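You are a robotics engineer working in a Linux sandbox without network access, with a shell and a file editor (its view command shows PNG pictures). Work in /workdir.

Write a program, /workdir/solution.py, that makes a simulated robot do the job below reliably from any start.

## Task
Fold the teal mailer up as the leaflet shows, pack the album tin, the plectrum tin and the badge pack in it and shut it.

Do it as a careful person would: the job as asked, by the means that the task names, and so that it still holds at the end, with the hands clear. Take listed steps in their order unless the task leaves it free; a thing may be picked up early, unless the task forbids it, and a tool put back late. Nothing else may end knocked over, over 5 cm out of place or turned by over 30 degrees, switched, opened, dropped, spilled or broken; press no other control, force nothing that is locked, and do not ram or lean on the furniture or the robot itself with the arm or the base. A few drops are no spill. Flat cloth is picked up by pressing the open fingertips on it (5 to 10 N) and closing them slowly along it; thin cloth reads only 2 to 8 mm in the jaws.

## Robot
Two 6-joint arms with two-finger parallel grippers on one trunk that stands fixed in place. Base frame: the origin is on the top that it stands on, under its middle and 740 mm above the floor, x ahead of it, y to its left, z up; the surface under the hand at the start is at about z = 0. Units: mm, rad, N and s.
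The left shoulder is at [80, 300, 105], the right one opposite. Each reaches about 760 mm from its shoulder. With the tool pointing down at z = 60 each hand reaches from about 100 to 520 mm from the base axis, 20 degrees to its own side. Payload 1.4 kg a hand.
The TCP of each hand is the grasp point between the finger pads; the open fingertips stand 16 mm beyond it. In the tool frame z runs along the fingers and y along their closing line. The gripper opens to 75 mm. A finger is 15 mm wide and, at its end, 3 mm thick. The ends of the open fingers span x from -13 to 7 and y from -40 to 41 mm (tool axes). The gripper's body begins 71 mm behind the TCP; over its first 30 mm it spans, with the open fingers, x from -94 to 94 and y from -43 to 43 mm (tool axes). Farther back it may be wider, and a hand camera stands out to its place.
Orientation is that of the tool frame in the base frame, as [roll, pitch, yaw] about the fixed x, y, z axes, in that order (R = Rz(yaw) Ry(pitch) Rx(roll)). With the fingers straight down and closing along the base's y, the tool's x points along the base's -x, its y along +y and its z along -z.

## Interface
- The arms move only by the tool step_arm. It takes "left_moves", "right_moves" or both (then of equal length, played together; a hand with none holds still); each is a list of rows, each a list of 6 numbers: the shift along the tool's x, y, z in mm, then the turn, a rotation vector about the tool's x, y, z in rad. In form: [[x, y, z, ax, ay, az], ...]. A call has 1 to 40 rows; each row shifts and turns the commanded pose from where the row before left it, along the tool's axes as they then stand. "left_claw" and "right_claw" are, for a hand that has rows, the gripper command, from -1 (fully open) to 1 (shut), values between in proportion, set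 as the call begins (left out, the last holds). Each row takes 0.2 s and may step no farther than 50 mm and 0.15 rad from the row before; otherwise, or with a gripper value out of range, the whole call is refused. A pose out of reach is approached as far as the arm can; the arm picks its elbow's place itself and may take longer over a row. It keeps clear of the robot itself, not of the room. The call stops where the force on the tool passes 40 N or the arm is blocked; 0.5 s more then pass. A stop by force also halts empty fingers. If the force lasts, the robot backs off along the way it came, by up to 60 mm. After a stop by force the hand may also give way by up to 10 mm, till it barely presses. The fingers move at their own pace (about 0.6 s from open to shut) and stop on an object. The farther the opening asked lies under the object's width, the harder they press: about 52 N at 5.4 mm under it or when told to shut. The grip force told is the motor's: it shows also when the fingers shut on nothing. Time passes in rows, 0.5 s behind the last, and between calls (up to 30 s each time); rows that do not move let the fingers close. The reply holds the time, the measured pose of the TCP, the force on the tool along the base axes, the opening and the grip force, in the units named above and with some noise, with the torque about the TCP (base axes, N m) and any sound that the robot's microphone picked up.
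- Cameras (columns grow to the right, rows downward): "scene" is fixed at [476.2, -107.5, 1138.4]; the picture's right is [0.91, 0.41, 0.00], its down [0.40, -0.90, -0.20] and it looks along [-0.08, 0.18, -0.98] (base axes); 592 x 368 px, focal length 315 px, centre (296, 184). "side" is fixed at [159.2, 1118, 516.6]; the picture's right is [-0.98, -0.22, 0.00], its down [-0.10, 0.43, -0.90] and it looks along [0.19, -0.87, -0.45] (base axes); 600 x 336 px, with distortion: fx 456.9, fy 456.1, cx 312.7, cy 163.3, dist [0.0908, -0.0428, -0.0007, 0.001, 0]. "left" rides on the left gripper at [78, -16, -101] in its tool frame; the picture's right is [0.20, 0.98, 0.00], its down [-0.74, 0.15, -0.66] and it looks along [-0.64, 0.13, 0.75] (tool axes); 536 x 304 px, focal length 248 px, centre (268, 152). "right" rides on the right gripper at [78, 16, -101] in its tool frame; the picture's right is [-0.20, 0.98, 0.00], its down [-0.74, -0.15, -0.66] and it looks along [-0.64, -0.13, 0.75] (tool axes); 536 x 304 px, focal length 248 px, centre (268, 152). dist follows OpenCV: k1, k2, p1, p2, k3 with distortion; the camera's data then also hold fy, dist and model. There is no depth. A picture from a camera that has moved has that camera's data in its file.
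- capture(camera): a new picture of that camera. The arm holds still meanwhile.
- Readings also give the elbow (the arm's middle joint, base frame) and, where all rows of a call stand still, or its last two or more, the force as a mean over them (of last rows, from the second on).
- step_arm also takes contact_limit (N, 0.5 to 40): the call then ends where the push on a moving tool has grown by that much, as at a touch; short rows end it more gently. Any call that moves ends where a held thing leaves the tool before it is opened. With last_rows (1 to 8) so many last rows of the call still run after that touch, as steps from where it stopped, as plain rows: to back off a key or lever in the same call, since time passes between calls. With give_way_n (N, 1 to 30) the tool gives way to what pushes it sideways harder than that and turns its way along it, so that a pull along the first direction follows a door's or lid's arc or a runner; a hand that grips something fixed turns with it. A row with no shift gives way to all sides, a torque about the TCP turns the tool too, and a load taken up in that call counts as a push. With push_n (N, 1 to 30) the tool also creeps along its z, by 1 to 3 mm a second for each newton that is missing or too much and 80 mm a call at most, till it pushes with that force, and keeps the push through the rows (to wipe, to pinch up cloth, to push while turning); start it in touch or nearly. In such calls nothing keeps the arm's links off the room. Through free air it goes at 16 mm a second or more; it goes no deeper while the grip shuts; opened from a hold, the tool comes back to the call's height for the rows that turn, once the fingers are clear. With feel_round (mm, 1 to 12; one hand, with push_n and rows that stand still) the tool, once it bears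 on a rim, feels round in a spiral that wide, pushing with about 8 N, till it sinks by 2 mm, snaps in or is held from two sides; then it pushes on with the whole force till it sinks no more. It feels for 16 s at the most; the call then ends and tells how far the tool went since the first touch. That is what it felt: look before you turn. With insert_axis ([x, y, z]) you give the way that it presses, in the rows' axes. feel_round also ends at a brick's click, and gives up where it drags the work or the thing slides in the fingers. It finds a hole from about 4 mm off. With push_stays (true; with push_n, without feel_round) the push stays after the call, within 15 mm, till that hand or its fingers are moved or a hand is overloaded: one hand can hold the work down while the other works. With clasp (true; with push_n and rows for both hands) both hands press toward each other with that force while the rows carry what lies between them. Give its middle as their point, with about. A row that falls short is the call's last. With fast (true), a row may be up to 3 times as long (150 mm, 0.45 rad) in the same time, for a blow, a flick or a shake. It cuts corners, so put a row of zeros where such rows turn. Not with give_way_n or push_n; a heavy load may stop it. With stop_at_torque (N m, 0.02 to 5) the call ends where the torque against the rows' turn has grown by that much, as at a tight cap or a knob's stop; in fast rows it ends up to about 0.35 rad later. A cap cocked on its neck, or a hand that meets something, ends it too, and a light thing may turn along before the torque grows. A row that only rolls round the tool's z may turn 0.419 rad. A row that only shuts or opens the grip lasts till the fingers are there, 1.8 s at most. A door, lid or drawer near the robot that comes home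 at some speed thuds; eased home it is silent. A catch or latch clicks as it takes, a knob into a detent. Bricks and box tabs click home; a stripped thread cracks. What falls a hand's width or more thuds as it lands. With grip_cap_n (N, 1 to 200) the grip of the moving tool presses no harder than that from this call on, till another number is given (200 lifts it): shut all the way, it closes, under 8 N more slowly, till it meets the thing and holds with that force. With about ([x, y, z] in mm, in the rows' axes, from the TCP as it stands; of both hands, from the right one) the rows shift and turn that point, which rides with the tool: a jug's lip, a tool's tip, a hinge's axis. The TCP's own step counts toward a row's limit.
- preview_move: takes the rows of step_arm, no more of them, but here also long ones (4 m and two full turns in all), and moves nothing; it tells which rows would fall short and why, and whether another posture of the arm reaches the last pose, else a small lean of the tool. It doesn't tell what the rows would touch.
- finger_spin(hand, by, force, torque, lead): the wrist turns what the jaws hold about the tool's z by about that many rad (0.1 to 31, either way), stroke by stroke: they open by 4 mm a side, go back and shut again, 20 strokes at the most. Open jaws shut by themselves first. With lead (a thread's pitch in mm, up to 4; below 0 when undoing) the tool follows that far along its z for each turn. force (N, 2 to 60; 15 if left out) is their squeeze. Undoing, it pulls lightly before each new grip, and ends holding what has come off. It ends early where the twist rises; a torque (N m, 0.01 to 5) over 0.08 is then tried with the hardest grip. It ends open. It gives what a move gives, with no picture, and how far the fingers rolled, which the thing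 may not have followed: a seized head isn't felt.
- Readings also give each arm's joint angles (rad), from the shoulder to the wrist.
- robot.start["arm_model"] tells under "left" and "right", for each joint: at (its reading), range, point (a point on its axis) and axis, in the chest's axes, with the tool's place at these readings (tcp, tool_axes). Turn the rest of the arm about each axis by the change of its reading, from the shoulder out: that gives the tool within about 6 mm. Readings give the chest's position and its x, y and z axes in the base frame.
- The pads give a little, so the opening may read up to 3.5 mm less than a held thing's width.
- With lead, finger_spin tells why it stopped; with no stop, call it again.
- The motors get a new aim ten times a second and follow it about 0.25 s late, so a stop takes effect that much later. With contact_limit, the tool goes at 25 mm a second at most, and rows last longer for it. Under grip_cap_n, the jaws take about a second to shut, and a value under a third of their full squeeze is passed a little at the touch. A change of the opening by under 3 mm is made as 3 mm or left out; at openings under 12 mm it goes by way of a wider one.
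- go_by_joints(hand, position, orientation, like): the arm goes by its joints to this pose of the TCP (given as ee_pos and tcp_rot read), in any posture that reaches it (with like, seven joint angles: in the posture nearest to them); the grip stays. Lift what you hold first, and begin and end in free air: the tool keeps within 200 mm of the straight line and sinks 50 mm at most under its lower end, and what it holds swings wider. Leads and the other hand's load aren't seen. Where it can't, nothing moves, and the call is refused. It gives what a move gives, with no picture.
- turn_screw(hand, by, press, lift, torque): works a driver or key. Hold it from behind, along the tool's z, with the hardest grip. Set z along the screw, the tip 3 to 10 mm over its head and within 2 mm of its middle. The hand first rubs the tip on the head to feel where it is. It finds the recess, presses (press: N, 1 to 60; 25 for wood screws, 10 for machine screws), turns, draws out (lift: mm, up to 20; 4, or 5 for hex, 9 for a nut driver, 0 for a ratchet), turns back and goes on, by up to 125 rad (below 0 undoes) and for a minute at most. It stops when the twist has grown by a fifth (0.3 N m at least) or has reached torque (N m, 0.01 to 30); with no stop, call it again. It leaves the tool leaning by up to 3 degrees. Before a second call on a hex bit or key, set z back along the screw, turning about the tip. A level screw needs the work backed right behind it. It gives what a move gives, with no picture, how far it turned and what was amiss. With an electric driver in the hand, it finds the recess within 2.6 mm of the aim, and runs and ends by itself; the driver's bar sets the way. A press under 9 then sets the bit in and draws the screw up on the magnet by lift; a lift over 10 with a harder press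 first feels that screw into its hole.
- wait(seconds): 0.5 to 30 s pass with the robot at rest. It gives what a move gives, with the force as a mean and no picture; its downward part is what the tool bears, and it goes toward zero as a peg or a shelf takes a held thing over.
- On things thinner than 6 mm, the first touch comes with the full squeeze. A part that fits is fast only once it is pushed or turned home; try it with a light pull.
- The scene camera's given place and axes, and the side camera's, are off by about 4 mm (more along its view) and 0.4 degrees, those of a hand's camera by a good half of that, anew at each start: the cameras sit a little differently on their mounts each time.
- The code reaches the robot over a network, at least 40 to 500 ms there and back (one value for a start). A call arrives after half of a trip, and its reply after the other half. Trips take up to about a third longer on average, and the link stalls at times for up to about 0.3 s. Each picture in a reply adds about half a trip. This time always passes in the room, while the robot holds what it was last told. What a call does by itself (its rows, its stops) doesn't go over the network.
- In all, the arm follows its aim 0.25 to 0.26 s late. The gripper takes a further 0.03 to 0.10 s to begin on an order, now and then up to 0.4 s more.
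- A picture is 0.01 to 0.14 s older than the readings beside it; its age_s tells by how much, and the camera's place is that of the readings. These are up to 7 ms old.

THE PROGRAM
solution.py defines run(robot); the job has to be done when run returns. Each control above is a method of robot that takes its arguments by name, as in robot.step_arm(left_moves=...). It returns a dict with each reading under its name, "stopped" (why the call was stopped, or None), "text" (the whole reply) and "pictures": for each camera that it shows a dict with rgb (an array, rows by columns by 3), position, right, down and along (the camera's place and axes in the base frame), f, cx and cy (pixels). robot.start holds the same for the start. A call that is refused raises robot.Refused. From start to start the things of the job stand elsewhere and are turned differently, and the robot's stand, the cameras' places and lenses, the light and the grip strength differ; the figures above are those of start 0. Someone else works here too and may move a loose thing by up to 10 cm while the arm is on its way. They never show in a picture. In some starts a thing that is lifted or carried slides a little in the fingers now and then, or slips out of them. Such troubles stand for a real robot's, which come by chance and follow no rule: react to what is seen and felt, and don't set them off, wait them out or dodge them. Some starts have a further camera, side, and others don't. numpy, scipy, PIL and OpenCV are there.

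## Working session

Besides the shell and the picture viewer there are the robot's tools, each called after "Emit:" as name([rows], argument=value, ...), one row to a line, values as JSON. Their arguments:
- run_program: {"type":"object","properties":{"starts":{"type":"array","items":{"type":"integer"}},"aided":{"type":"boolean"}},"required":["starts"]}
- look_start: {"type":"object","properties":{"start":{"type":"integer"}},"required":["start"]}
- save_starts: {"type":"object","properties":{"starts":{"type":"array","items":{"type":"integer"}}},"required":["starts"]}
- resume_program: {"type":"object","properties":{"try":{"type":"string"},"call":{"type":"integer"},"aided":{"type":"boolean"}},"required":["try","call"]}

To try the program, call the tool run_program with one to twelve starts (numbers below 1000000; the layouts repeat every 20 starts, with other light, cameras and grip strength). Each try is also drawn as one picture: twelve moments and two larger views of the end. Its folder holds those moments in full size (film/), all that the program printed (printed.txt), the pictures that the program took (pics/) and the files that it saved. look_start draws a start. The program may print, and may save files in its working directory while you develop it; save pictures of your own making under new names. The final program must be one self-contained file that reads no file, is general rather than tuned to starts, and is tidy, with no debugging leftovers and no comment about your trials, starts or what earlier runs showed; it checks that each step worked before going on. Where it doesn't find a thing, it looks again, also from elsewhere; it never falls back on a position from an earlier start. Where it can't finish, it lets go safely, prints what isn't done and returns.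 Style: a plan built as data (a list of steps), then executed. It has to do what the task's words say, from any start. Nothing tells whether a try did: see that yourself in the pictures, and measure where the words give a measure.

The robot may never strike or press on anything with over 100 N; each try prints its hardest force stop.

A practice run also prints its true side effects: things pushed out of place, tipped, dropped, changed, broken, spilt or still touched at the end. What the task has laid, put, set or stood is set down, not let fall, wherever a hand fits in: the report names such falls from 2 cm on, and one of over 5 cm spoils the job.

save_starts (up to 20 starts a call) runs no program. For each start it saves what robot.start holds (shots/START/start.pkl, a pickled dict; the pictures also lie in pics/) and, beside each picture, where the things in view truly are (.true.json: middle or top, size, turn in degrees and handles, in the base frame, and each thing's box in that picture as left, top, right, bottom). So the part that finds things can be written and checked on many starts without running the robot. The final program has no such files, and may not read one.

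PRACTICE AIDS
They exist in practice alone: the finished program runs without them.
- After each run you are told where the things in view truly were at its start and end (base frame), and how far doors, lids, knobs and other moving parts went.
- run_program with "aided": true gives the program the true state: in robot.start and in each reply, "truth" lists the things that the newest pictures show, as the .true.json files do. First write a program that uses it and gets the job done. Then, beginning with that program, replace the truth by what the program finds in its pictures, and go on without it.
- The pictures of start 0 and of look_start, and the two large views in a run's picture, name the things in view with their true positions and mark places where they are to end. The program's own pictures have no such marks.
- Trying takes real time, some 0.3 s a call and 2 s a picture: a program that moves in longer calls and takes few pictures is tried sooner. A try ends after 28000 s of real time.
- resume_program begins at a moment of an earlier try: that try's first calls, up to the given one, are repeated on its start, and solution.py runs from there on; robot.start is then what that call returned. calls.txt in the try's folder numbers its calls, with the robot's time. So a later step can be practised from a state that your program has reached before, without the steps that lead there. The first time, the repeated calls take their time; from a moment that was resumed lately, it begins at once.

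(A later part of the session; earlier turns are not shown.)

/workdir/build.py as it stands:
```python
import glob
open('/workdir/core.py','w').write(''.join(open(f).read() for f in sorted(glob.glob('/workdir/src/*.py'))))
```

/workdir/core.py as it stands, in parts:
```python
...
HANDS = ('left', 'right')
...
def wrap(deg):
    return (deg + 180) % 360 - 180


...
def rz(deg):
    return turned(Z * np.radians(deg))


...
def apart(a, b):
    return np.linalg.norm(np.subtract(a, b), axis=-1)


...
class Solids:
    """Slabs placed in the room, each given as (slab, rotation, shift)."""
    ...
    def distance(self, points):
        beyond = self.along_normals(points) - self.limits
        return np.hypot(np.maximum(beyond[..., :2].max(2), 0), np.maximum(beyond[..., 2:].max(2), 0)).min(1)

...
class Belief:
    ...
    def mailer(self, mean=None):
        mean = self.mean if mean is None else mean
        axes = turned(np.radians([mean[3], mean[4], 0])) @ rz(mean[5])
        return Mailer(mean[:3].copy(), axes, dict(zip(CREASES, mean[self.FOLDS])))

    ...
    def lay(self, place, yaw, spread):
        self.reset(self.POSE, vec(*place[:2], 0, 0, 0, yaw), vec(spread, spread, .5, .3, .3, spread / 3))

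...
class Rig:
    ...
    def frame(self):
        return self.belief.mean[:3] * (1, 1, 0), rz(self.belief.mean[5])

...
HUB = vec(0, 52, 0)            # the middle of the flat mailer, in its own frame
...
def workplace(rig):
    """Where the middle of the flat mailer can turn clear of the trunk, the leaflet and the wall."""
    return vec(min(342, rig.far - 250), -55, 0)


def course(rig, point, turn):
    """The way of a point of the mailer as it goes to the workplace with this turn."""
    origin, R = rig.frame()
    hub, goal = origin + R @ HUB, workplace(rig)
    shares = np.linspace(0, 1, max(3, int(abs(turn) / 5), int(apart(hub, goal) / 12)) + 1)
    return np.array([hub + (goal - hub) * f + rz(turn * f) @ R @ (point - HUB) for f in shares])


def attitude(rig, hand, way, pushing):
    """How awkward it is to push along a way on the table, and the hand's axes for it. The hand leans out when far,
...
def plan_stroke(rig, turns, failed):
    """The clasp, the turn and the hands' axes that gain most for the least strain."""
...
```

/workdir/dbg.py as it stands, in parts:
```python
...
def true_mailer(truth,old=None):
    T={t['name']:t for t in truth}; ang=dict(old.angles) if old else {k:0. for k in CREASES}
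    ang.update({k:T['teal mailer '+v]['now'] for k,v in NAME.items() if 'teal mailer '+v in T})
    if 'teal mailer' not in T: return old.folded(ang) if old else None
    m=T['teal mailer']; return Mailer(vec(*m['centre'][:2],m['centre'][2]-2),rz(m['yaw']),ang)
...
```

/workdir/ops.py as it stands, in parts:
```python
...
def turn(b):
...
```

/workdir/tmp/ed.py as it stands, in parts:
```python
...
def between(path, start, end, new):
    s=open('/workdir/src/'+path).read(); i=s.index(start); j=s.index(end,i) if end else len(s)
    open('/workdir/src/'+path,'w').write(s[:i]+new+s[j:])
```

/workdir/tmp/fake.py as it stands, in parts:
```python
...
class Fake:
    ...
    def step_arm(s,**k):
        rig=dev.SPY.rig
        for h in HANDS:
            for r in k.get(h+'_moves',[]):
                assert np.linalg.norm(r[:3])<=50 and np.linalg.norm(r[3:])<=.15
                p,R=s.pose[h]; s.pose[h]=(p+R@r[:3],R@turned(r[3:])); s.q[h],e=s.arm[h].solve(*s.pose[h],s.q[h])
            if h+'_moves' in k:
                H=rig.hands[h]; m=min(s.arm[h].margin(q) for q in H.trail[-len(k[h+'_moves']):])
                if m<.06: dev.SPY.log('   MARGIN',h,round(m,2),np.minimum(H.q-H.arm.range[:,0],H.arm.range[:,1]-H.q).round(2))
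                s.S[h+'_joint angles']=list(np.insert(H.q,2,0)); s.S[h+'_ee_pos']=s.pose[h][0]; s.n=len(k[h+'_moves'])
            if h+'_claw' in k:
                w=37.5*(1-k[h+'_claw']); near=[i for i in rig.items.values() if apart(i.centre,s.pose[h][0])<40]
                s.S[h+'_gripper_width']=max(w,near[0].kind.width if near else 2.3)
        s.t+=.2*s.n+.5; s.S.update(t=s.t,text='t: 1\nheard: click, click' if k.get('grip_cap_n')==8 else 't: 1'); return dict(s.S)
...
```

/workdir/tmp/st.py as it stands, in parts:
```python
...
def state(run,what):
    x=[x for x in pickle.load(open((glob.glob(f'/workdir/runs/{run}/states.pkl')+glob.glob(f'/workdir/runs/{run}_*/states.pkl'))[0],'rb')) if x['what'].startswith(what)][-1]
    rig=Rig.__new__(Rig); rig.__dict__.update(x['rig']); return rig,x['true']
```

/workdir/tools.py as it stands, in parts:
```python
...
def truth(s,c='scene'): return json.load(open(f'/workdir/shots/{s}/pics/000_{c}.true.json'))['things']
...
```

```bash
cd /workdir; awk '/## slide/,/## line the cameras up there/' runs/057_start34/log.txt | grep -vE "vantage|go_home|travel" | cut -c1-150 | head -30; echo; grep -h -A7 -E "STROKE \[\[-?(50|249)\.0" runs/057_*/log.txt runs/060_*/log.txt runs/063_*/log.txt | grep -E "STROKE|@" | cut -c1-150 | head -50
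```

```text
57 ## slide the mailer into place t=126  @185,136,0,175 08:27
57    STROKE [[-50.0, -131.5], [-50.0, 313.0]] 0 [[[236.0, 265.0], [407.0, 124.0]], [[201.0, -178.0], [371.0, -319.0]]]
61   LOOK left d[-9,3,0.4]
62 stroke  l[-49,-153,-1] e[1,1,5] F[1,0,11] r[-48,339,-1] e[2,2,5] F[2,2,13] 
63 stroke  l[-47,-143,-1] e[3,-6,0] F[2,-7,4] r[-50,337,-1] e[-0,17,1] F[-2,6,7] 
64 stroke  l[-226,4,-0] e[5,14,2] F[6,-5,4] r[-207,424,-2] e[24,-23,-1] F[7,-2,4]  @248,39,0,158
65 stroke  l[-230,-30,45] e[1,-2,-3] F[-2,3,-2] r[-230,466,45] e[1,1,-4] F[-1,-1,-2] 
68   LOOK right d[-10,4,0.5]
68    STROKE [[148.0, -59.0], [-148.0, 59.0]] 0 [[[122.0, 152.0], [245.0, 103.0]], [[354.0, -67.0], [477.0, -116.0]]]
72   LOOK left d[-10,4,0.5]
73 stroke  l[167,-75,-2] e[2,1,4] F[-1,-1,10] r[-165,76,-0] e[1,1,6] F[0,-0,9] 
74 stroke  l[164,-75,-2] e[12,-12,1] F[6,-5,4] r[-158,72,-0] e[-6,9,1] F[-4,5,6] 
75 stroke  l[33,-67,-1] e[13,-5,2] F[10,-2,6] r[-271,70,-1] e[14,7,-1] F[4,4,4]  @356,-8,0,158
76 stroke  l[32,-74,46] e[-0,1,-1] F[0,1,-4] r[-299,79,46] e[-2,2,-3] F[-1,-1,-3]  @371,-20,0,156
79   LOOK right d[-9,3,0.3]
79    STROKE [[148.0, -59.0], [-148.0, 59.0]] -52 [[[250.0, 96.0], [413.0, 116.0]], [[474.0, -131.0], [372.0, -200.0]]]
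83   LOOK left d[-9,3,0.3]
84 stroke  l[165,-76,1] e[1,0,7] F[4,-2,13] r[-166,77,-1] e[-1,1,5] F[-0,-2,6] 
85 stroke  l[164,-75,1] e[12,-12,1] F[8,-5,8] r[-161,73,-1] e[-9,9,1] F[-7,1,8] 
86 stroke  l[-7,-130,6] e[-12,18,6] F[4,0,1] r[-87,152,-0] e[-5,-18,1] F[-5,-2,4]  @390,-32,0,115
87 stroke  l[4,-167,47] e[1,-1,-4] F[-1,0,-1] r[-80,190,46] e[-1,2,-2] F[-1,-0,-3]  @394,-20,0,116
90   LOOK right d[-11,2,-0.5]
90    STROKE [[148.0, 59.0], [-148.0, -59.0]] -58 [[[266.0, 90.0], [415.0, 74.0]], [[500.0, -126.0], [357.0, -239.0]]]
94   LOOK left d[-10,2,-0.5]
95 stroke  l[165,77,1] e[-0,1,7] F[3,1,13] r[-164,-75,1] e[1,1,7] F[0,-1,6] 
96 stroke  l[165,75,0] e[12,11,-0] F[11,4,9] r[-157,-72,1] e[-5,-9,0] F[-4,0,4] 
97 stroke  l[47,-65,7] e[-29,4,6] F[4,3,1] r[-179,111,1] e[15,-9,1] F[-1,-6,2]  @362,-59,0,71
98 stroke  l[94,-74,47] e[1,-1,-3] F[0,0,-3] r[-214,125,48] e[-2,0,-2] F[1,0,-1]  @364,-46,0,74
101   LOOK right d[-11,2,-0.3]
101    STROKE [[81.0, 241.0], [-148.0, -59.0]] -37 [[[145.0, 101.0], [293.0, 145.0]], [[369.0, -203.0], [290.0, -233.0]]]

64    STROKE [[50.0, 313.0], [50.0, -131.5]] 0 [[[260.0, 476.0], [348.0, 210.0]], [[324.0, 37.0], [412.0, -229.0]]]
70 stroke  l[46,326,0] e[-3,8,0] F[-1,5,4] r[47,-123,2] e[-3,16,4] F[-0,-2,6]  @256,163,0,8
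71 stroke  l[99,48,1] e[0,6,1] F[-3,9,4] r[97,-401,-3] e[-2,14,-0] F[-5,1,2]  @299,-98,0,3
57    STROKE [[-50.0, -131.5], [-50.0, 313.0]] 0 [[[236.0, 265.0], [407.0, 124.0]], [[201.0, -178.0], [371.0, -319.0]]]
64 stroke  l[-226,4,-0] e[5,14,2] F[6,-5,4] r[-207,424,-2] e[24,-23,-1] F[7,-2,4]  @248,39,0,158
58    STROKE [[-50.0, -131.5], [-50.0, 313.0]] 0 [[[347.0, 312.0], [394.0, 128.0]], [[342.0, -132.0], [389.0, -317.0]]]
65 stroke  l[-107,38,2] e[-7,-10,3] F[2,-10,5] r[-89,482,-0] e[10,-22,1] F[5,-3,6]  @319,15,0,179
66 stroke  l[-99,28,47] e[1,-2,-2] F[0,-0,-3] r[-99,521,47] e[0,-1,-2] F[-0,-1,-2]  @318,0,0,178
83    STROKE [[50.0, 313.0], [50.0, -131.5]] 0 [[[258.0, 478.0], [342.0, 210.0]], [[322.0, 38.0], [406.0, -229.0]]]
89 stroke  l[48,322,1] e[-2,4,1] F[2,7,5] r[44,-122,1] e[-6,16,3] F[-4,-5,5]  @255,165,0,8
90 stroke  l[96,38,1] e[2,-3,1] F[-2,7,5] r[94,-410,-1] e[-1,5,0] F[-4,-0,4]  @304,-109,0,4
91 stroke  l[95,60,50] e[0,1,-0] F[3,-2,-1] r[92,-432,47] e[-3,1,-2] F[-1,1,-2]  @304,-115,0,5
54    STROKE [[-50.0, -131.5], [-50.0, 313.0]] 0 [[[236.0, 266.0], [408.0, 123.0]], [[197.0, -177.0], [369.0, -319.0]]]
61 stroke  l[-191,-18,-2] e[42,-6,2] F[9,-7,9] r[-210,423,-2] e[23,-22,-1] F[7,-2,4]  @207,71,0,158
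```

```bash
cd /workdir/tmp; python - <<'E'
from ed import *
between('f_steps.py','def course(rig, point, turn):','def attitude(','''def course(rig, point, turn):
    """The way of a point of the mailer as it goes to the workplace with this turn.
    Where the trunk is in the way, it goes ahead first and sideways later."""
    origin, R = rig.frame()
    hub, goal, card = origin + R @ HUB, workplace(rig), Solids(rig.belief.mailer().slabs)
    shares = np.linspace(0, 1, max(3, int(abs(turn) / 5), int(apart(hub, goal) / 12)) + 1)
    shifts = max(((goal - hub) * shares[:, None] ** (1, lag, 1) for lag in (1, 2, 3, 5)),
                 key=lambda shifts: min(card.distance(-shifts).min(), 62))
    return hub + shifts + [rz(turn * share) @ R @ (point - HUB) for share in shares]


''')
E
cd ..; python build.py; cat > tmp/t_slide2.py <<'E'
from st import *
from tools import truth
import core,time
rig,true=state('063_start54','slide')
for hand in HANDS: rig.hands[hand].opening=0
for n in range(20):
    m=true_mailer(truth(n)); rig.belief.lay(m.place,m.yaw,3); card=Solids(rig.belief.mailer().slabs)
    o,R=rig.frame(); turn,way=wrap(-m.yaw),apart(o+R@HUB,workplace(rig))
    turns={0} if way>50 else {turn/np.ceil(max(abs(turn),1)/most) for most in (62,46,31,20)}
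    t=time.time(); clasp,turn,axes=plan_stroke(rig,turns,[]); h=course(rig,HUB,0); s=np.linspace(h[0],h[-1],20)
    print(n,m.place.round()[:2],round(m.yaw),[c[:2].tolist() for c,_ in clasp],'straight %.0f now %.0f'%(card.distance(s[0]-s).min(),card.distance(h[0]-h).min()),'%.1fs'%(time.time()-t))
E
cd tmp; python t_slide2.py; cd ..; timeout 900 python tmp/fake.py "" 0 14 2>&1 | tail; grep -E "!!|MARGIN|TIGHT|Traceback" /tmp/dry/log.txt | head -20
```

```text
0 [213.  84.] -88 [[-148.0, 59.0], [148.0, -59.0]] straight 84 now 84 0.1s
1 [294. 111.] 75 [[148.0, 59.0], [-148.0, -59.0]] straight 36 now 48 0.1s
2 [416.  39.] -93 [[-148.0, -59.0], [148.0, 59.0]] straight 154 now 154 0.1s
3 [217.  71.] -27 [[-81.0, 241.0], [148.0, -59.0]] straight 36 now 48 0.2s
4 [173. 106.] -122 [[-148.0, -59.0], [148.0, 59.0]] straight 24 now 32 0.1s
5 [342.  38.] -79 [[-148.0, 59.0], [148.0, -59.0]] straight 142 now 142 0.1s
6 [372.  46.] 86 [[148.0, 59.0], [-148.0, -59.0]] straight 55 now 55 0.1s
7 [304. 211.] 156 [[148.0, -59.0], [-81.0, 241.0]] straight 80 now 82 0.2s
8 [257. 158.] 8 [[-50.0, 313.0], [-50.0, -131.5]] straight 36 now 63 0.2s
9 [393.  31.] -4 [[-148.0, 59.0], [148.0, -59.0]] straight 96 now 96 0.1s
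10 [328.  80.] 20 [[81.0, 241.0], [-148.0, -59.0]] straight 73 now 73 0.1s
11 [382. 129.] 132 [[148.0, -59.0], [-148.0, 59.0]] straight 102 now 100 0.0s
12 [218.  58.] -3 [[-148.0, 59.0], [148.0, -59.0]] straight 0 now 15 0.2s
13 [221. 106.] -137 [[-148.0, -59.0], [81.0, 241.0]] straight 20 now 20 0.0s
14 [185. 136.] 175 [[-148.0, -59.0], [81.0, 241.0]] straight 27 now 36 0.2s
15 [346.  16.] 37 [[81.0, 241.0], [-148.0, -59.0]] straight 98 now 100 0.0s
16 [371. 120.] 13 [[81.0, 241.0], [-148.0, -59.0]] straight 88 now 87 0.1s
17 [310. 102.] -95 [[-148.0, 59.0], [148.0, -59.0]] straight 156 now 156 0.1s
18 [296. 179.] 179 [[-50.0, -131.5], [-50.0, 313.0]] straight 65 now 64 0.1s
19 [268. 130.] -114 [[-148.0, -59.0], [148.0, 59.0]] straight 89 now 90 0.1s
!351 the lid and its wing are not between the fingers.
FAILED fold the left wing
351 
!361 the lid and its wing are not between the fingers.
FAILED fold the left wing
361 
40    MARGIN right 0.05 [2.5 1.2 0.7 0.1 1.1 0.7]
122    TIGHT left {'other': -63, 'floor': 35} [317. -72.  54.]
208    TIGHT left {'other': 7, 'front': 28} [241.  35. 118.]
264    TIGHT right {'other': 6, 'front': 33} [254. -75. 119.]
304    TIGHT right {'other': -55, 'front': 37} [286. -20. 130.]
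351 !! Trying to fold the left wing: the lid and its wing are not between the fingers.
133    TIGHT left {'other': -64, 'floor': 35} [317. -72.  54.]
219    TIGHT left {'other': 7, 'front': 28} [241.  35. 118.]
275    TIGHT right {'other': 6, 'front': 33} [254. -75. 119.]
315    TIGHT right {'other': -55, 'front': 37} [286. -20. 130.]
361 !! Trying to fold the left wing: the lid and its wing are not between the fingers.
```

```bash
cd /workdir; ls shots/12/pics; python - <<'E'
import cv2,numpy as np,glob
ims=[]
for n in (12,14,13,4):
    im=cv2.imread(glob.glob(f'shots/{n}/pics/*scene.png')[0]); ims.append(im)
h=min(i.shape[0] for i in ims); w=min(i.shape[1] for i in ims); ims=[i[:h,:w] for i in ims]
cv2.imwrite('tmp/v.png',np.vstack([np.hstack(ims[i:i+2]) for i in (0,2)]))
E
```

```text
000_left.json
000_left.png
000_left.true.json
000_right.json
000_right.png
000_right.true.json
000_scene.json
000_scene.png
000_scene.true.json
000_side.json
000_side.png
000_side.true.json
```

View /workdir/tmp/v.png

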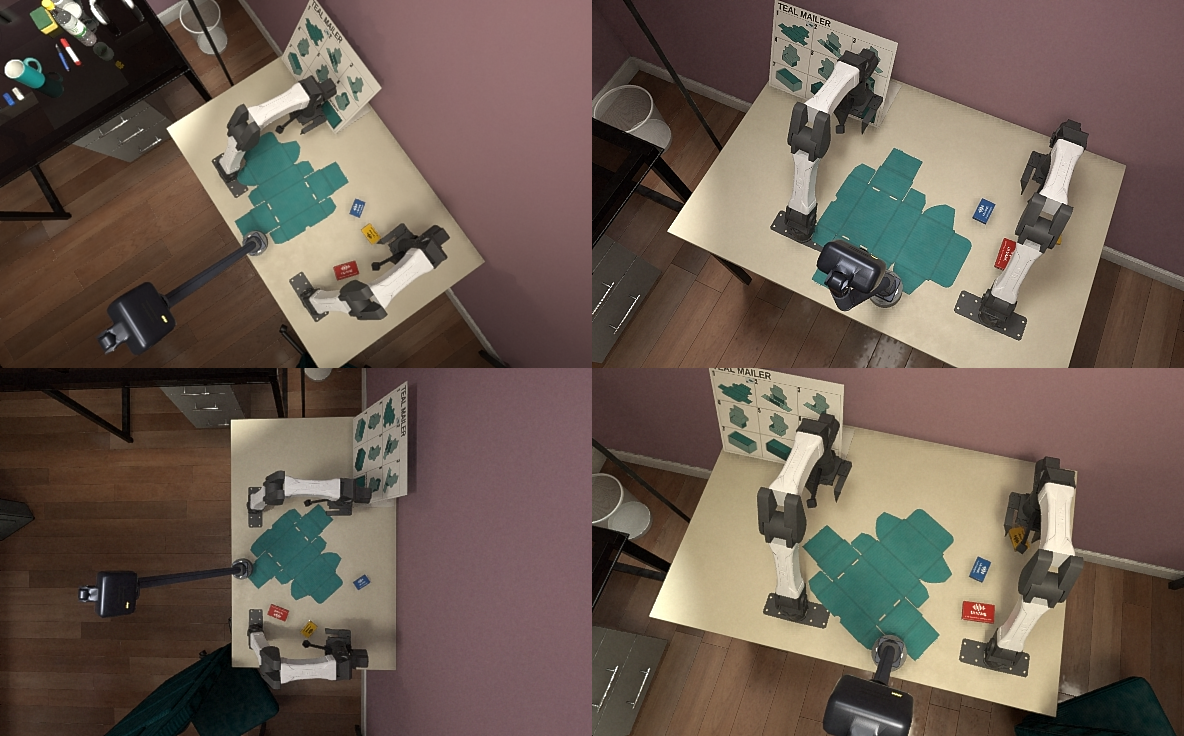

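```bash
cd /workdir; sed -i 's/min(card.distance(-shifts).min(), 62)/min(card.distance(-shifts).min(), 50)/' src/f_steps.py; sed -i "s/near\[0\].kind.width if near else 2.3/near[0].kind.width if near else 5.7 if 'wing' in dev.SPY.where() else 2.3/" tmp/fake.py; python build.py; timeout 900 python tmp/fake.py "" 14 2>&1 | tail; grep -E "!!|MARGIN|Traceback|STROKE" /tmp/dry/log.txt | head -20
```

```text
394 
50    STROKE [[-148.0, -59.0], [81.0, 241.0]] 0 [[[338.0, 182.0], [499.0, 43.0]], [[83.0, -97.0], [245.0, -236.0]]]
61    STROKE [[148.0, -59.0], [-81.0, 241.0]] -58 [[[204.0, 68.0], [375.0, 127.0]], [[406.0, -250.0], [209.0, -212.0]]]
72    STROKE [[148.0, 59.0], [-148.0, -59.0]] -58 [[[269.0, 74.0], [414.0, 75.0]], [[508.0, -137.0], [359.0, -239.0]]]
83    STROKE [[81.0, 241.0], [-148.0, -59.0]] -58 [[[224.0, 113.0], [423.0, 134.0]], [[359.0, -239.0], [194.0, -166.0]]]
```

```bash
cd /workdir; cat solution.py; cp -r src tmp/src_064
```

```text
import sys; sys.path.insert(0,'/workdir')
import dev
def run(robot): dev.go(robot,src='063_',tries=3)
```

Emit:
run_program(starts=[44,45,47,50,52,54,55,56,57,58,59,42], aided=true)

```text
start 44: the program ran to its end; ended at 1000 s after 548 calls; force stops 0; side effects: none; picture: runs/064_start44/film.png
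truly, at the start (base frame, mm): teal mailer middle [173.0, 106.0, 2.0], turned -122.0 degrees; album tin middle [178.0, -232.0, 8.0], turned -84.0 degrees; teal mailer inside top [177.0, 104.0, 3.0], turned -122.0 degrees; plectrum tin middle [440.0, -322.0, 8.0], turned 26.0 degrees; badge pack middle [312.0, -217.0, 8.0], turned 167.0 degrees; teal mailer left inner wall middle [286.0, 288.0, 2.0], turned to 0.0 degrees (shut 90.0, open 0.0); teal mailer left wall top middle [265.0, 255.0, 2.0], turned to 0.0 degrees (shut 90.0, open 0.0); teal mailer left back ear middle [317.0, 160.0, 2.0], turned to 0.0 degrees (shut 90.0, open 0.0); teal mailer left outer wall middle [244.0, 221.0, 2.0], turned to -0.0 degrees (shut 90.0, open 0.0); teal mailer left lid wing middle [394.0, 104.0, 2.0], turned to 0.0 degrees (shut 90.0, open 0.0); teal mailer right lid wing middle [274.0, -91.0, 2.0], turned to 0.0 degrees (shut 90.0, open 0.0); teal mailer left front ear middle [157.0, 259.0, 2.0], turned to -0.0 degrees (shut 90.0, open 0.0); teal mailer tuck flap middle [411.0, -41.0, 2.0], turned to -0.0 degrees (shut 90.0, open 0.0); teal mailer back wall middle [255.0, 56.0, 2.0], turned to -0.0 degrees (shut 90.0, open 0.0); mailer leaflet middle [629.0, 505.0, 133.0], turned -90.0 degrees; teal mailer lid middle [334.0, 6.0, 2.0], turned to -0.0 degrees (shut 90.0, open 0.0)
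truly, at the end (base frame, mm): teal mailer middle [323.0, -25.0, 2.0], turned -92.0 degrees; album tin middle [321.0, -24.0, 11.0], turned -180.0 degrees; plectrum tin middle [322.0, -25.0, 27.0], turned -2.0 degrees; badge pack middle [320.0, -22.0, 43.0], turned 177.0 degrees; teal mailer right wall top middle [320.0, -120.0, 75.0], turned to 79.5 degrees (shut 90.0, open 0.0); teal mailer right outer wall middle [320.0, -124.0, 38.0], turned to 89.7 degrees (shut 90.0, open 0.0); teal mailer right front ear middle [287.0, -119.0, 37.0], turned to 89.5 degrees (shut 90.0, open 0.0); teal mailer right inner wall middle [320.0, -117.0, 40.0], turned to 99.8 degrees (shut 90.0, open 0.0); teal mailer right lid wing middle [322.0, -113.0, 45.0], turned to 89.2 degrees (shut 90.0, open 0.0); teal mailer right back ear middle [352.0, -121.0, 36.0], turned to 89.5 degrees (shut 90.0, open 0.0); mailer leaflet middle [629.0, 505.0, 133.0], turned -90.0 degrees; teal mailer left wall top middle [326.0, 70.0, 75.0], turned to 81.4 degrees (shut 90.0, open 0.0); teal mailer left front ear middle [293.0, 71.0, 37.0], turned to 89.5 degrees (shut 90.0, open 0.0); teal mailer left outer wall middle [326.0, 73.0, 38.0], turned to 89.7 degrees (shut 90.0, open 0.0); teal mailer left inner wall middle [326.0, 66.0, 40.0], turned to 98.0 degrees (shut 90.0, open 0.0); teal mailer left back ear middle [357.0, 69.0, 36.0], turned to 89.5 degrees (shut 90.0, open 0.0)
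truly, parts that move: teal mailer left inner wall turns from 90 (shut) to 0 (open) degrees: 0 at the start, -0.1 to 105.8 on the way, 98 at the end; teal mailer left wall top turns from 90 (shut) to 0 (open) degrees: 0 at the start, 0 to 98.2 on the way, 81.4 at the end; teal mailer left back ear turns from 90 (shut) to 0 (open) degrees: 0 at the start, -59.5 to 171.8 on the way, 89.5 at the end; teal mailer left outer wall turns from 90 (shut) to 0 (open) degrees: -0 at the start, -0.1 to 90.3 on the way, 89.7 at the end; teal mailer left lid wing turns from 90 (shut) to 0 (open) degrees: 0 at the start, 0 to 172 on the way, 103.2 at the end; teal mailer right lid wing turns from 90 (shut) to 0 (open) degrees: 0 at the start, 0 to 110.9 on the way, 89.2 at the end; teal mailer left front ear turns from 90 (shut) to 0 (open) degrees: -0 at the start, -39 to 164.9 on the way, 89.5 at the end; teal mailer tuck flap turns from 90 (shut) to 0 (open) degrees: -0 at the start, -0 to 129.7 on the way, 88.4 at the end

548 F=89 B=91 L=91 T=88 lFE=90 lBE=90 lWg=103 lO=90 lW=81 lI=98 rFE=90 rBE=90 rWg=89 rO=90 rW=80 rI=100 @323,-25,0,-92

start 45: the program ran to its end; ended at 62 s after 31 calls; force stops 0; side effects: mo album is still touched; picture: runs/064_start45/film.png
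truly, at the start (base frame, mm): teal mailer middle [342.0, 38.0, 2.0], turned -79.0 degrees; album tin middle [323.0, -285.0, 8.0], turned -149.0 degrees; teal mailer inside top [346.0, 39.0, 3.0], turned -79.0 degrees; plectrum tin middle [446.0, -351.0, 8.0], turned 43.0 degrees; badge pack middle [560.0, -186.0, 8.0], turned -127.0 degrees; teal mailer left inner wall middle [300.0, 248.0, 2.0], turned to 0.0 degrees (shut 90.0, open 0.0); teal mailer left back ear middle [410.0, 176.0, 2.0], turned to 0.0 degrees (shut 90.0, open 0.0); teal mailer left wall top middle [308.0, 210.0, 2.0], turned to 0.0 degrees (shut 90.0, open 0.0); teal mailer right inner wall middle [385.0, -172.0, 2.0], turned to 0.0 degrees (shut 90.0, open 0.0); teal mailer left outer wall middle [315.0, 171.0, 2.0], turned to -0.0 degrees (shut 90.0, open 0.0); teal mailer left lid wing middle [505.0, 188.0, 2.0], turned to 0.0 degrees (shut 90.0, open 0.0); teal mailer right wall top middle [377.0, -133.0, 2.0], turned to 0.0 degrees (shut 90.0, open 0.0); teal mailer right outer wall middle [369.0, -94.0, 2.0], turned to -0.0 degrees (shut 90.0, open 0.0); teal mailer left front ear middle [226.0, 139.0, 2.0], turned to -0.0 degrees (shut 90.0, open 0.0); teal mailer right front ear middle [274.0, -99.0, 2.0], turned to -0.0 degrees (shut 90.0, open 0.0); teal mailer back wall middle [436.0, 57.0, 2.0], turned to -0.0 degrees (shut 90.0, open 0.0)
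truly, at the end (base frame, mm): teal mailer middle [342.0, 38.0, 2.0], turned -79.0 degrees; album tin middle [441.0, -418.0, 23.0], turned 180.0 degrees; teal mailer inside top [346.0, 39.0, 3.0], turned -79.0 degrees; plectrum tin middle [448.0, -351.0, 8.0], turned 44.0 degrees; badge pack middle [560.0, -186.0, 8.0], turned -127.0 degrees; teal mailer right inner wall middle [385.0, -172.0, 2.0], turned to 0.0 degrees (shut 90.0, open 0.0); teal mailer left inner wall middle [300.0, 248.0, 2.0], turned to 0.0 degrees (shut 90.0, open 0.0); teal mailer right wall top middle [377.0, -133.0, 2.0], turned to 0.0 degrees (shut 90.0, open 0.0); teal mailer left wall top middle [308.0, 210.0, 2.0], turned to 0.0 degrees (shut 90.0, open 0.0); teal mailer left outer wall middle [315.0, 171.0, 2.0], turned to -0.0 degrees (shut 90.0, open 0.0); teal mailer right outer wall middle [369.0, -94.0, 2.0], turned to -0.0 degrees (shut 90.0, open 0.0); teal mailer left front ear middle [226.0, 139.0, 2.0], turned to -0.0 degrees (shut 90.0, open 0.0); teal mailer left back ear middle [410.0, 176.0, 2.0], turned to 0.0 degrees (shut 90.0, open 0.0); teal mailer right back ear middle [459.0, -62.0, 2.0], turned to 0.0 degrees (shut 90.0, open 0.0); teal mailer right front ear middle [274.0, -99.0, 2.0], turned to -0.0 degrees (shut 90.0, open 0.0); mailer leaflet middle [629.0, 505.0, 133.0], turned -90.0 degrees
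truly, parts that move: teal mailer left inner wall turns from 90 (shut) to 0 (open) degrees: 0 at the start, 0 to 0 on the way, 0 at the end; teal mailer left back ear turns from 90 (shut) to 0 (open) degrees: 0 at the start, 0 to 0 on the way, 0 at the end; teal mailer left wall top turns from 90 (shut) to 0 (open) degrees: 0 at the start, 0 to 0 on the way, 0 at the end; teal mailer right inner wall turns from 90 (shut) to 0 (open) degrees: 0 at the start, 0 to 0 on the way, 0 at the end; teal mailer left outer wall turns from 90 (shut) to 0 (open) degrees: -0 at the start, -0 to -0 on the way, -0 at the end; teal mailer left lid wing turns from 90 (shut) to 0 (open) degrees: 0 at the start, 0 to 0 on the way, 0 at the end; teal mailer right wall top turns from 90 (shut) to 0 (open) degrees: 0 at the start, 0 to 0 on the way, 0 at the end; teal mailer right outer wall turns from 90 (shut) to 0 (open) degrees: -0 at the start, -0 to -0 on the way, -0 at the end
!25 the album tin has caught on something.
!28 the album tin has caught on something.
!31 the album tin has caught on something.
FAILED lay the things aside
31  @342,38,0,-79

start 47: the program ran to its end; ended at 942 s after 505 calls; force stops 1, the hardest at 40 N; side effects: none; picture: runs/064_start47/film.png
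truly, at the start (base frame, mm): teal mailer middle [304.0, 211.0, 2.0], turned 156.0 degrees; album tin middle [331.0, -138.0, 8.0], turned -143.0 degrees; teal mailer inside top [302.0, 208.0, 3.0], turned 156.0 degrees; plectrum tin middle [627.0, -93.0, 8.0], turned 142.0 degrees; badge pack middle [508.0, -142.0, 8.0], turned 30.0 degrees; teal mailer front wall middle [343.0, 298.0, 2.0], turned to 0.0 degrees (shut 90.0, open 0.0); teal mailer left front ear middle [453.0, 247.0, 2.0], turned to -0.0 degrees (shut 90.0, open 0.0); teal mailer left outer wall middle [427.0, 156.0, 2.0], turned to -0.0 degrees (shut 90.0, open 0.0); teal mailer left wall top middle [463.0, 140.0, 2.0], turned to 0.0 degrees (shut 90.0, open 0.0); teal mailer right front ear middle [232.0, 347.0, 2.0], turned to -0.0 degrees (shut 90.0, open 0.0); teal mailer left inner wall middle [499.0, 124.0, 2.0], turned to 0.0 degrees (shut 90.0, open 0.0); teal mailer back wall middle [265.0, 124.0, 2.0], turned to -0.0 degrees (shut 90.0, open 0.0); teal mailer right outer wall middle [181.0, 266.0, 2.0], turned to -0.0 degrees (shut 90.0, open 0.0); teal mailer left back ear middle [376.0, 76.0, 2.0], turned to 0.0 degrees (shut 90.0, open 0.0); teal mailer right wall top middle [144.0, 283.0, 2.0], turned to 0.0 degrees (shut 90.0, open 0.0); teal mailer right back ear middle [155.0, 175.0, 2.0], turned to 0.0 degrees (shut 90.0, open 0.0)
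truly, at the end (base frame, mm): teal mailer middle [323.0, -27.0, 2.0], turned -87.0 degrees; album tin middle [324.0, -24.0, 11.0], turned -177.0 degrees; teal mailer inside top [327.0, -26.0, 3.0], turned -87.0 degrees; badge pack middle [317.0, -28.0, 43.0], turned 3.0 degrees; teal mailer right wall top middle [328.0, -122.0, 75.0], turned to 81.0 degrees (shut 90.0, open 0.0); teal mailer right front ear middle [295.0, -123.0, 37.0], turned to 89.5 degrees (shut 90.0, open 0.0); teal mailer right outer wall middle [328.0, -125.0, 38.0], turned to 89.7 degrees (shut 90.0, open 0.0); teal mailer right inner wall middle [328.0, -118.0, 40.0], turned to 98.4 degrees (shut 90.0, open 0.0); teal mailer right lid wing middle [329.0, -114.0, 45.0], turned to 89.2 degrees (shut 90.0, open 0.0); teal mailer right back ear middle [360.0, -120.0, 36.0], turned to 89.5 degrees (shut 90.0, open 0.0); mailer leaflet middle [629.0, 505.0, 133.0], turned -90.0 degrees; teal mailer left wall top middle [318.0, 68.0, 75.0], turned to 81.3 degrees (shut 90.0, open 0.0); teal mailer left outer wall middle [318.0, 72.0, 38.0], turned to 89.7 degrees (shut 90.0, open 0.0); teal mailer left front ear middle [285.0, 67.0, 37.0], turned to 89.5 degrees (shut 90.0, open 0.0); teal mailer left inner wall middle [318.0, 65.0, 40.0], turned to 98.1 degrees (shut 90.0, open 0.0); teal mailer left back ear middle [350.0, 70.0, 36.0], turned to 89.5 degrees (shut 90.0, open 0.0)
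truly, parts that move: teal mailer front wall turns from 90 (shut) to 0 (open) degrees: 0 at the start, 0 to 150.7 on the way, 89.3 at the end; teal mailer left front ear turns from 90 (shut) to 0 (open) degrees: -0 at the start, -39.2 to 163.9 on the way, 89.5 at the end; teal mailer left outer wall turns from 90 (shut) to 0 (open) degrees: -0 at the start, -0.1 to 90.1 on the way, 89.7 at the end; teal mailer left wall top turns from 90 (shut) to 0 (open) degrees: 0 at the start, 0 to 98.2 on the way, 81.3 at the end; teal mailer right front ear turns from 90 (shut) to 0 (open) degrees: -0 at the start, -39.2 to 170.9 on the way, 89.5 at the end; teal mailer left inner wall turns from 90 (shut) to 0 (open) degrees: 0 at the start, -0.1 to 111.8 on the way, 98.1 at the end; teal mailer back wall turns from 90 (shut) to 0 (open) degrees: -0 at the start, -0.1 to 153.7 on the way, 91 at the end; teal mailer right outer wall turns from 90 (shut) to 0 (open) degrees: -0 at the start, -0 to 90.3 on the way, 89.7 at the end

505 F=89 B=91 L=91 T=88 lFE=90 lBE=90 lWg=103 lO=90 lW=81 lI=98 rFE=90 rBE=90 rWg=89 rO=90 rW=81 rI=98 @323,-27,0,-87

start 50: the program ran to its end; ended at 774 s after 453 calls; force stops 0; side effects: none; picture: runs/064_start50/film.png
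truly, at the start (base frame, mm): teal mailer middle [328.0, 80.0, 2.0], turned 20.0 degrees; album tin middle [518.0, -331.0, 8.0], turned 165.0 degrees; teal mailer inside top [327.0, 84.0, 3.0], turned 20.0 degrees; plectrum tin middle [285.0, -162.0, 8.0], turned 111.0 degrees; badge pack middle [577.0, -73.0, 8.0], turned 48.0 degrees; teal mailer right lid wing middle [372.0, 297.0, 2.0], turned to 0.0 degrees (shut 90.0, open 0.0); teal mailer right back ear middle [411.0, 209.0, 2.0], turned to 0.0 degrees (shut 90.0, open 0.0); teal mailer lid middle [265.0, 258.0, 2.0], turned to -0.0 degrees (shut 90.0, open 0.0); teal mailer back wall middle [296.0, 170.0, 2.0], turned to -0.0 degrees (shut 90.0, open 0.0); teal mailer tuck flap middle [234.0, 343.0, 2.0], turned to -0.0 degrees (shut 90.0, open 0.0); teal mailer right outer wall middle [455.0, 125.0, 2.0], turned to -0.0 degrees (shut 90.0, open 0.0); teal mailer right wall top middle [493.0, 139.0, 2.0], turned to 0.0 degrees (shut 90.0, open 0.0); teal mailer right inner wall middle [530.0, 152.0, 2.0], turned to 0.0 degrees (shut 90.0, open 0.0); mailer leaflet middle [629.0, 455.0, 133.0], turned -90.0 degrees; teal mailer left lid wing middle [157.0, 220.0, 2.0], turned to 0.0 degrees (shut 90.0, open 0.0); teal mailer left back ear middle [182.0, 128.0, 2.0], turned to 0.0 degrees (shut 90.0, open 0.0)
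truly, at the end (base frame, mm): teal mailer middle [314.0, 11.0, 2.0], turned -109.0 degrees; album tin middle [312.0, 8.0, 11.0], turned 160.0 degrees; teal mailer inside top [318.0, 10.0, 3.0], turned -109.0 degrees; plectrum tin middle [313.0, 8.0, 27.0], turned 160.0 degrees; teal mailer left front ear middle [314.0, 112.0, 37.0], turned to 89.5 degrees (shut 90.0, open 0.0); teal mailer left wall top middle [346.0, 101.0, 75.0], turned to 81.3 degrees (shut 90.0, open 0.0); mailer leaflet middle [629.0, 455.0, 133.0], turned -90.0 degrees; teal mailer left outer wall middle [347.0, 105.0, 38.0], turned to 89.7 degrees (shut 90.0, open 0.0); bench video light middle [296.0, 760.0, 257.0], turned 54.0 degrees; teal mailer right wall top middle [283.0, -79.0, 75.0], turned to 79.4 degrees (shut 90.0, open 0.0); teal mailer left inner wall middle [344.0, 98.0, 40.0], turned to 98.0 degrees (shut 90.0, open 0.0); teal mailer right back ear middle [314.0, -89.0, 36.0], turned to 89.5 degrees (shut 90.0, open 0.0); teal mailer right outer wall middle [282.0, -82.0, 38.0], turned to 89.7 degrees (shut 90.0, open 0.0); teal mailer left lid wing middle [342.0, 87.0, 46.0], turned to 103.2 degrees (shut 90.0, open 0.0); teal mailer right inner wall middle [285.0, -75.0, 40.0], turned to 99.9 degrees (shut 90.0, open 0.0); teal mailer right lid wing middle [287.0, -72.0, 45.0], turned to 89.2 degrees (shut 90.0, open 0.0)
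truly, parts that move: teal mailer right lid wing turns from 90 (shut) to 0 (open) degrees: 0 at the start, 0 to 106.1 on the way, 89.2 at the end; teal mailer right back ear turns from 90 (shut) to 0 (open) degrees: 0 at the start, -47.5 to 172 on the way, 89.5 at the end; teal mailer lid turns from 90 (shut) to 0 (open) degrees: -0 at the start, -4.1 to 91.3 on the way, 91.3 at the end; teal mailer back wall turns from 90 (shut) to 0 (open) degrees: -0 at the start, -0.1 to 154.2 on the way, 91 at the end; teal mailer tuck flap turns from 90 (shut) to 0 (open) degrees: -0 at the start, -0 to 124.9 on the way, 88.4 at the end; teal mailer right outer wall turns from 90 (shut) to 0 (open) degrees: -0 at the start, -0 to 90.1 on the way, 89.7 at the end; teal mailer right wall top turns from 90 (shut) to 0 (open) degrees: 0 at the start, 0 to 92.6 on the way, 79.4 at the end; teal mailer right inner wall turns from 90 (shut) to 0 (open) degrees: 0 at the start, 0 to 110.9 on the way, 99.9 at the end

453 F=89 B=91 L=91 T=88 lFE=90 lBE=90 lWg=103 lO=90 lW=81 lI=98 rFE=90 rBE=90 rWg=89 rO=90 rW=79 rI=100 @314,11,0,-109

start 52: the program ran to its end; ended at 777 s after 446 calls; force stops 0; side effects: none; picture: runs/064_start52/film.png
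truly, at the start (base frame, mm): teal mailer middle [218.0, 58.0, 2.0], turned -3.0 degrees; album tin middle [245.0, -298.0, 8.0], turned -18.0 degrees; teal mailer inside top [218.0, 62.0, 3.0], turned -3.0 degrees; plectrum tin middle [413.0, -234.0, 8.0], turned 92.0 degrees; badge pack middle [429.0, -117.0, 8.0], turned 34.0 degrees; teal mailer right lid wing middle [342.0, 240.0, 2.0], turned to 0.0 degrees (shut 90.0, open 0.0); teal mailer right back ear middle [344.0, 145.0, 2.0], turned to 0.0 degrees (shut 90.0, open 0.0); teal mailer tuck flap middle [233.0, 337.0, 2.0], turned to -0.0 degrees (shut 90.0, open 0.0); teal mailer lid middle [228.0, 247.0, 2.0], turned to -0.0 degrees (shut 90.0, open 0.0); mailer leaflet middle [629.0, 405.0, 133.0], turned -90.0 degrees; teal mailer back wall middle [223.0, 153.0, 2.0], turned to -0.0 degrees (shut 90.0, open 0.0); teal mailer right wall top middle [392.0, 48.0, 2.0], turned to 0.0 degrees (shut 90.0, open 0.0); teal mailer right outer wall middle [352.0, 50.0, 2.0], turned to -0.0 degrees (shut 90.0, open 0.0); teal mailer right inner wall middle [431.0, 46.0, 2.0], turned to 0.0 degrees (shut 90.0, open 0.0); teal mailer right front ear middle [334.0, -43.0, 2.0], turned to -0.0 degrees (shut 90.0, open 0.0); teal mailer left lid wing middle [114.0, 253.0, 2.0], turned to 0.0 degrees (shut 90.0, open 0.0)
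truly, at the end (base frame, mm): teal mailer middle [337.0, -18.0, 2.0], turned -88.0 degrees; album tin middle [333.0, -19.0, 11.0], turned 2.0 degrees; teal mailer inside top [341.0, -18.0, 3.0], turned -88.0 degrees; plectrum tin middle [354.0, -18.0, 27.0], turned 2.0 degrees; badge pack middle [316.0, -20.0, 44.0], turned 2.0 degrees; bench video light middle [296.0, 710.0, 257.0], turned 54.0 degrees; teal mailer right wall top middle [340.0, -113.0, 75.0], turned to 81.4 degrees (shut 90.0, open 0.0); teal mailer right front ear middle [307.0, -114.0, 37.0], turned to 89.5 degrees (shut 90.0, open 0.0); teal mailer right outer wall middle [340.0, -117.0, 38.0], turned to 89.7 degrees (shut 90.0, open 0.0); teal mailer right inner wall middle [340.0, -110.0, 40.0], turned to 98.0 degrees (shut 90.0, open 0.0); teal mailer right lid wing middle [341.0, -105.0, 45.0], turned to 89.2 degrees (shut 90.0, open 0.0); mailer leaflet middle [629.0, 405.0, 133.0], turned -90.0 degrees; teal mailer right back ear middle [372.0, -112.0, 36.0], turned to 89.5 degrees (shut 90.0, open 0.0); teal mailer left wall top middle [333.0, 77.0, 75.0], turned to 80.0 degrees (shut 90.0, open 0.0); teal mailer left outer wall middle [333.0, 80.0, 38.0], turned to 89.7 degrees (shut 90.0, open 0.0); teal mailer left front ear middle [301.0, 76.0, 37.0], turned to 89.5 degrees (shut 90.0, open 0.0)
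truly, parts that move: teal mailer right lid wing turns from 90 (shut) to 0 (open) degrees: 0 at the start, 0 to 106.2 on the way, 89.2 at the end; teal mailer right back ear turns from 90 (shut) to 0 (open) degrees: 0 at the start, -58.3 to 171.6 on the way, 89.5 at the end; teal mailer tuck flap turns from 90 (shut) to 0 (open) degrees: -0 at the start, -0 to 121.6 on the way, 88.4 at the end; teal mailer lid turns from 90 (shut) to 0 (open) degrees: -0 at the start, -9.6 to 91.3 on the way, 91.3 at the end; teal mailer back wall turns from 90 (shut) to 0 (open) degrees: -0 at the start, -0 to 157.3 on the way, 91 at the end; teal mailer right wall top turns from 90 (shut) to 0 (open) degrees: 0 at the start, 0 to 95.7 on the way, 81.4 at the end; teal mailer right outer wall turns from 90 (shut) to 0 (open) degrees: -0 at the start, -0 to 90.3 on the way, 89.7 at the end; teal mailer right inner wall turns from 90 (shut) to 0 (open) degrees: 0 at the start, -0.1 to 107.9 on the way, 98 at the end

446 F=89 B=91 L=91 T=88 lFE=90 lBE=90 lWg=103 lO=90 lW=80 lI=99 rFE=90 rBE=90 rWg=89 rO=90 rW=81 rI=98 @337,-18,0,-88

start 54: the program ran to its end; ended at 890 s after 508 calls; force stops 1, the hardest at 40 N; side effects: none; picture: runs/064_start54/film.png
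truly, at the start (base frame, mm): teal mailer middle [185.0, 136.0, 2.0], turned 175.0 degrees; album tin middle [243.0, -288.0, 8.0], turned -178.0 degrees; teal mailer inside top [185.0, 132.0, 3.0], turned 175.0 degrees; plectrum tin middle [354.0, -378.0, 8.0], turned 104.0 degrees; badge pack middle [346.0, -175.0, 8.0], turned -4.0 degrees; teal mailer left front ear middle [314.0, 220.0, 2.0], turned to -0.0 degrees (shut 90.0, open 0.0); teal mailer left inner wall middle [399.0, 119.0, 2.0], turned to 0.0 degrees (shut 90.0, open 0.0); teal mailer left wall top middle [360.0, 122.0, 2.0], turned to 0.0 degrees (shut 90.0, open 0.0); teal mailer left outer wall middle [320.0, 125.0, 2.0], turned to -0.0 degrees (shut 90.0, open 0.0); mailer leaflet middle [579.0, 455.0, 133.0], turned -90.0 degrees; teal mailer front wall middle [193.0, 231.0, 2.0], turned to 0.0 degrees (shut 90.0, open 0.0); teal mailer left lid wing middle [284.0, -62.0, 2.0], turned to 0.0 degrees (shut 90.0, open 0.0); teal mailer left back ear middle [299.0, 32.0, 2.0], turned to 0.0 degrees (shut 90.0, open 0.0); teal mailer tuck flap middle [163.0, -143.0, 2.0], turned to -0.0 degrees (shut 90.0, open 0.0); teal mailer right front ear middle [72.0, 240.0, 2.0], turned to -0.0 degrees (shut 90.0, open 0.0); teal mailer lid middle [170.0, -53.0, 2.0], turned to -0.0 degrees (shut 90.0, open 0.0)
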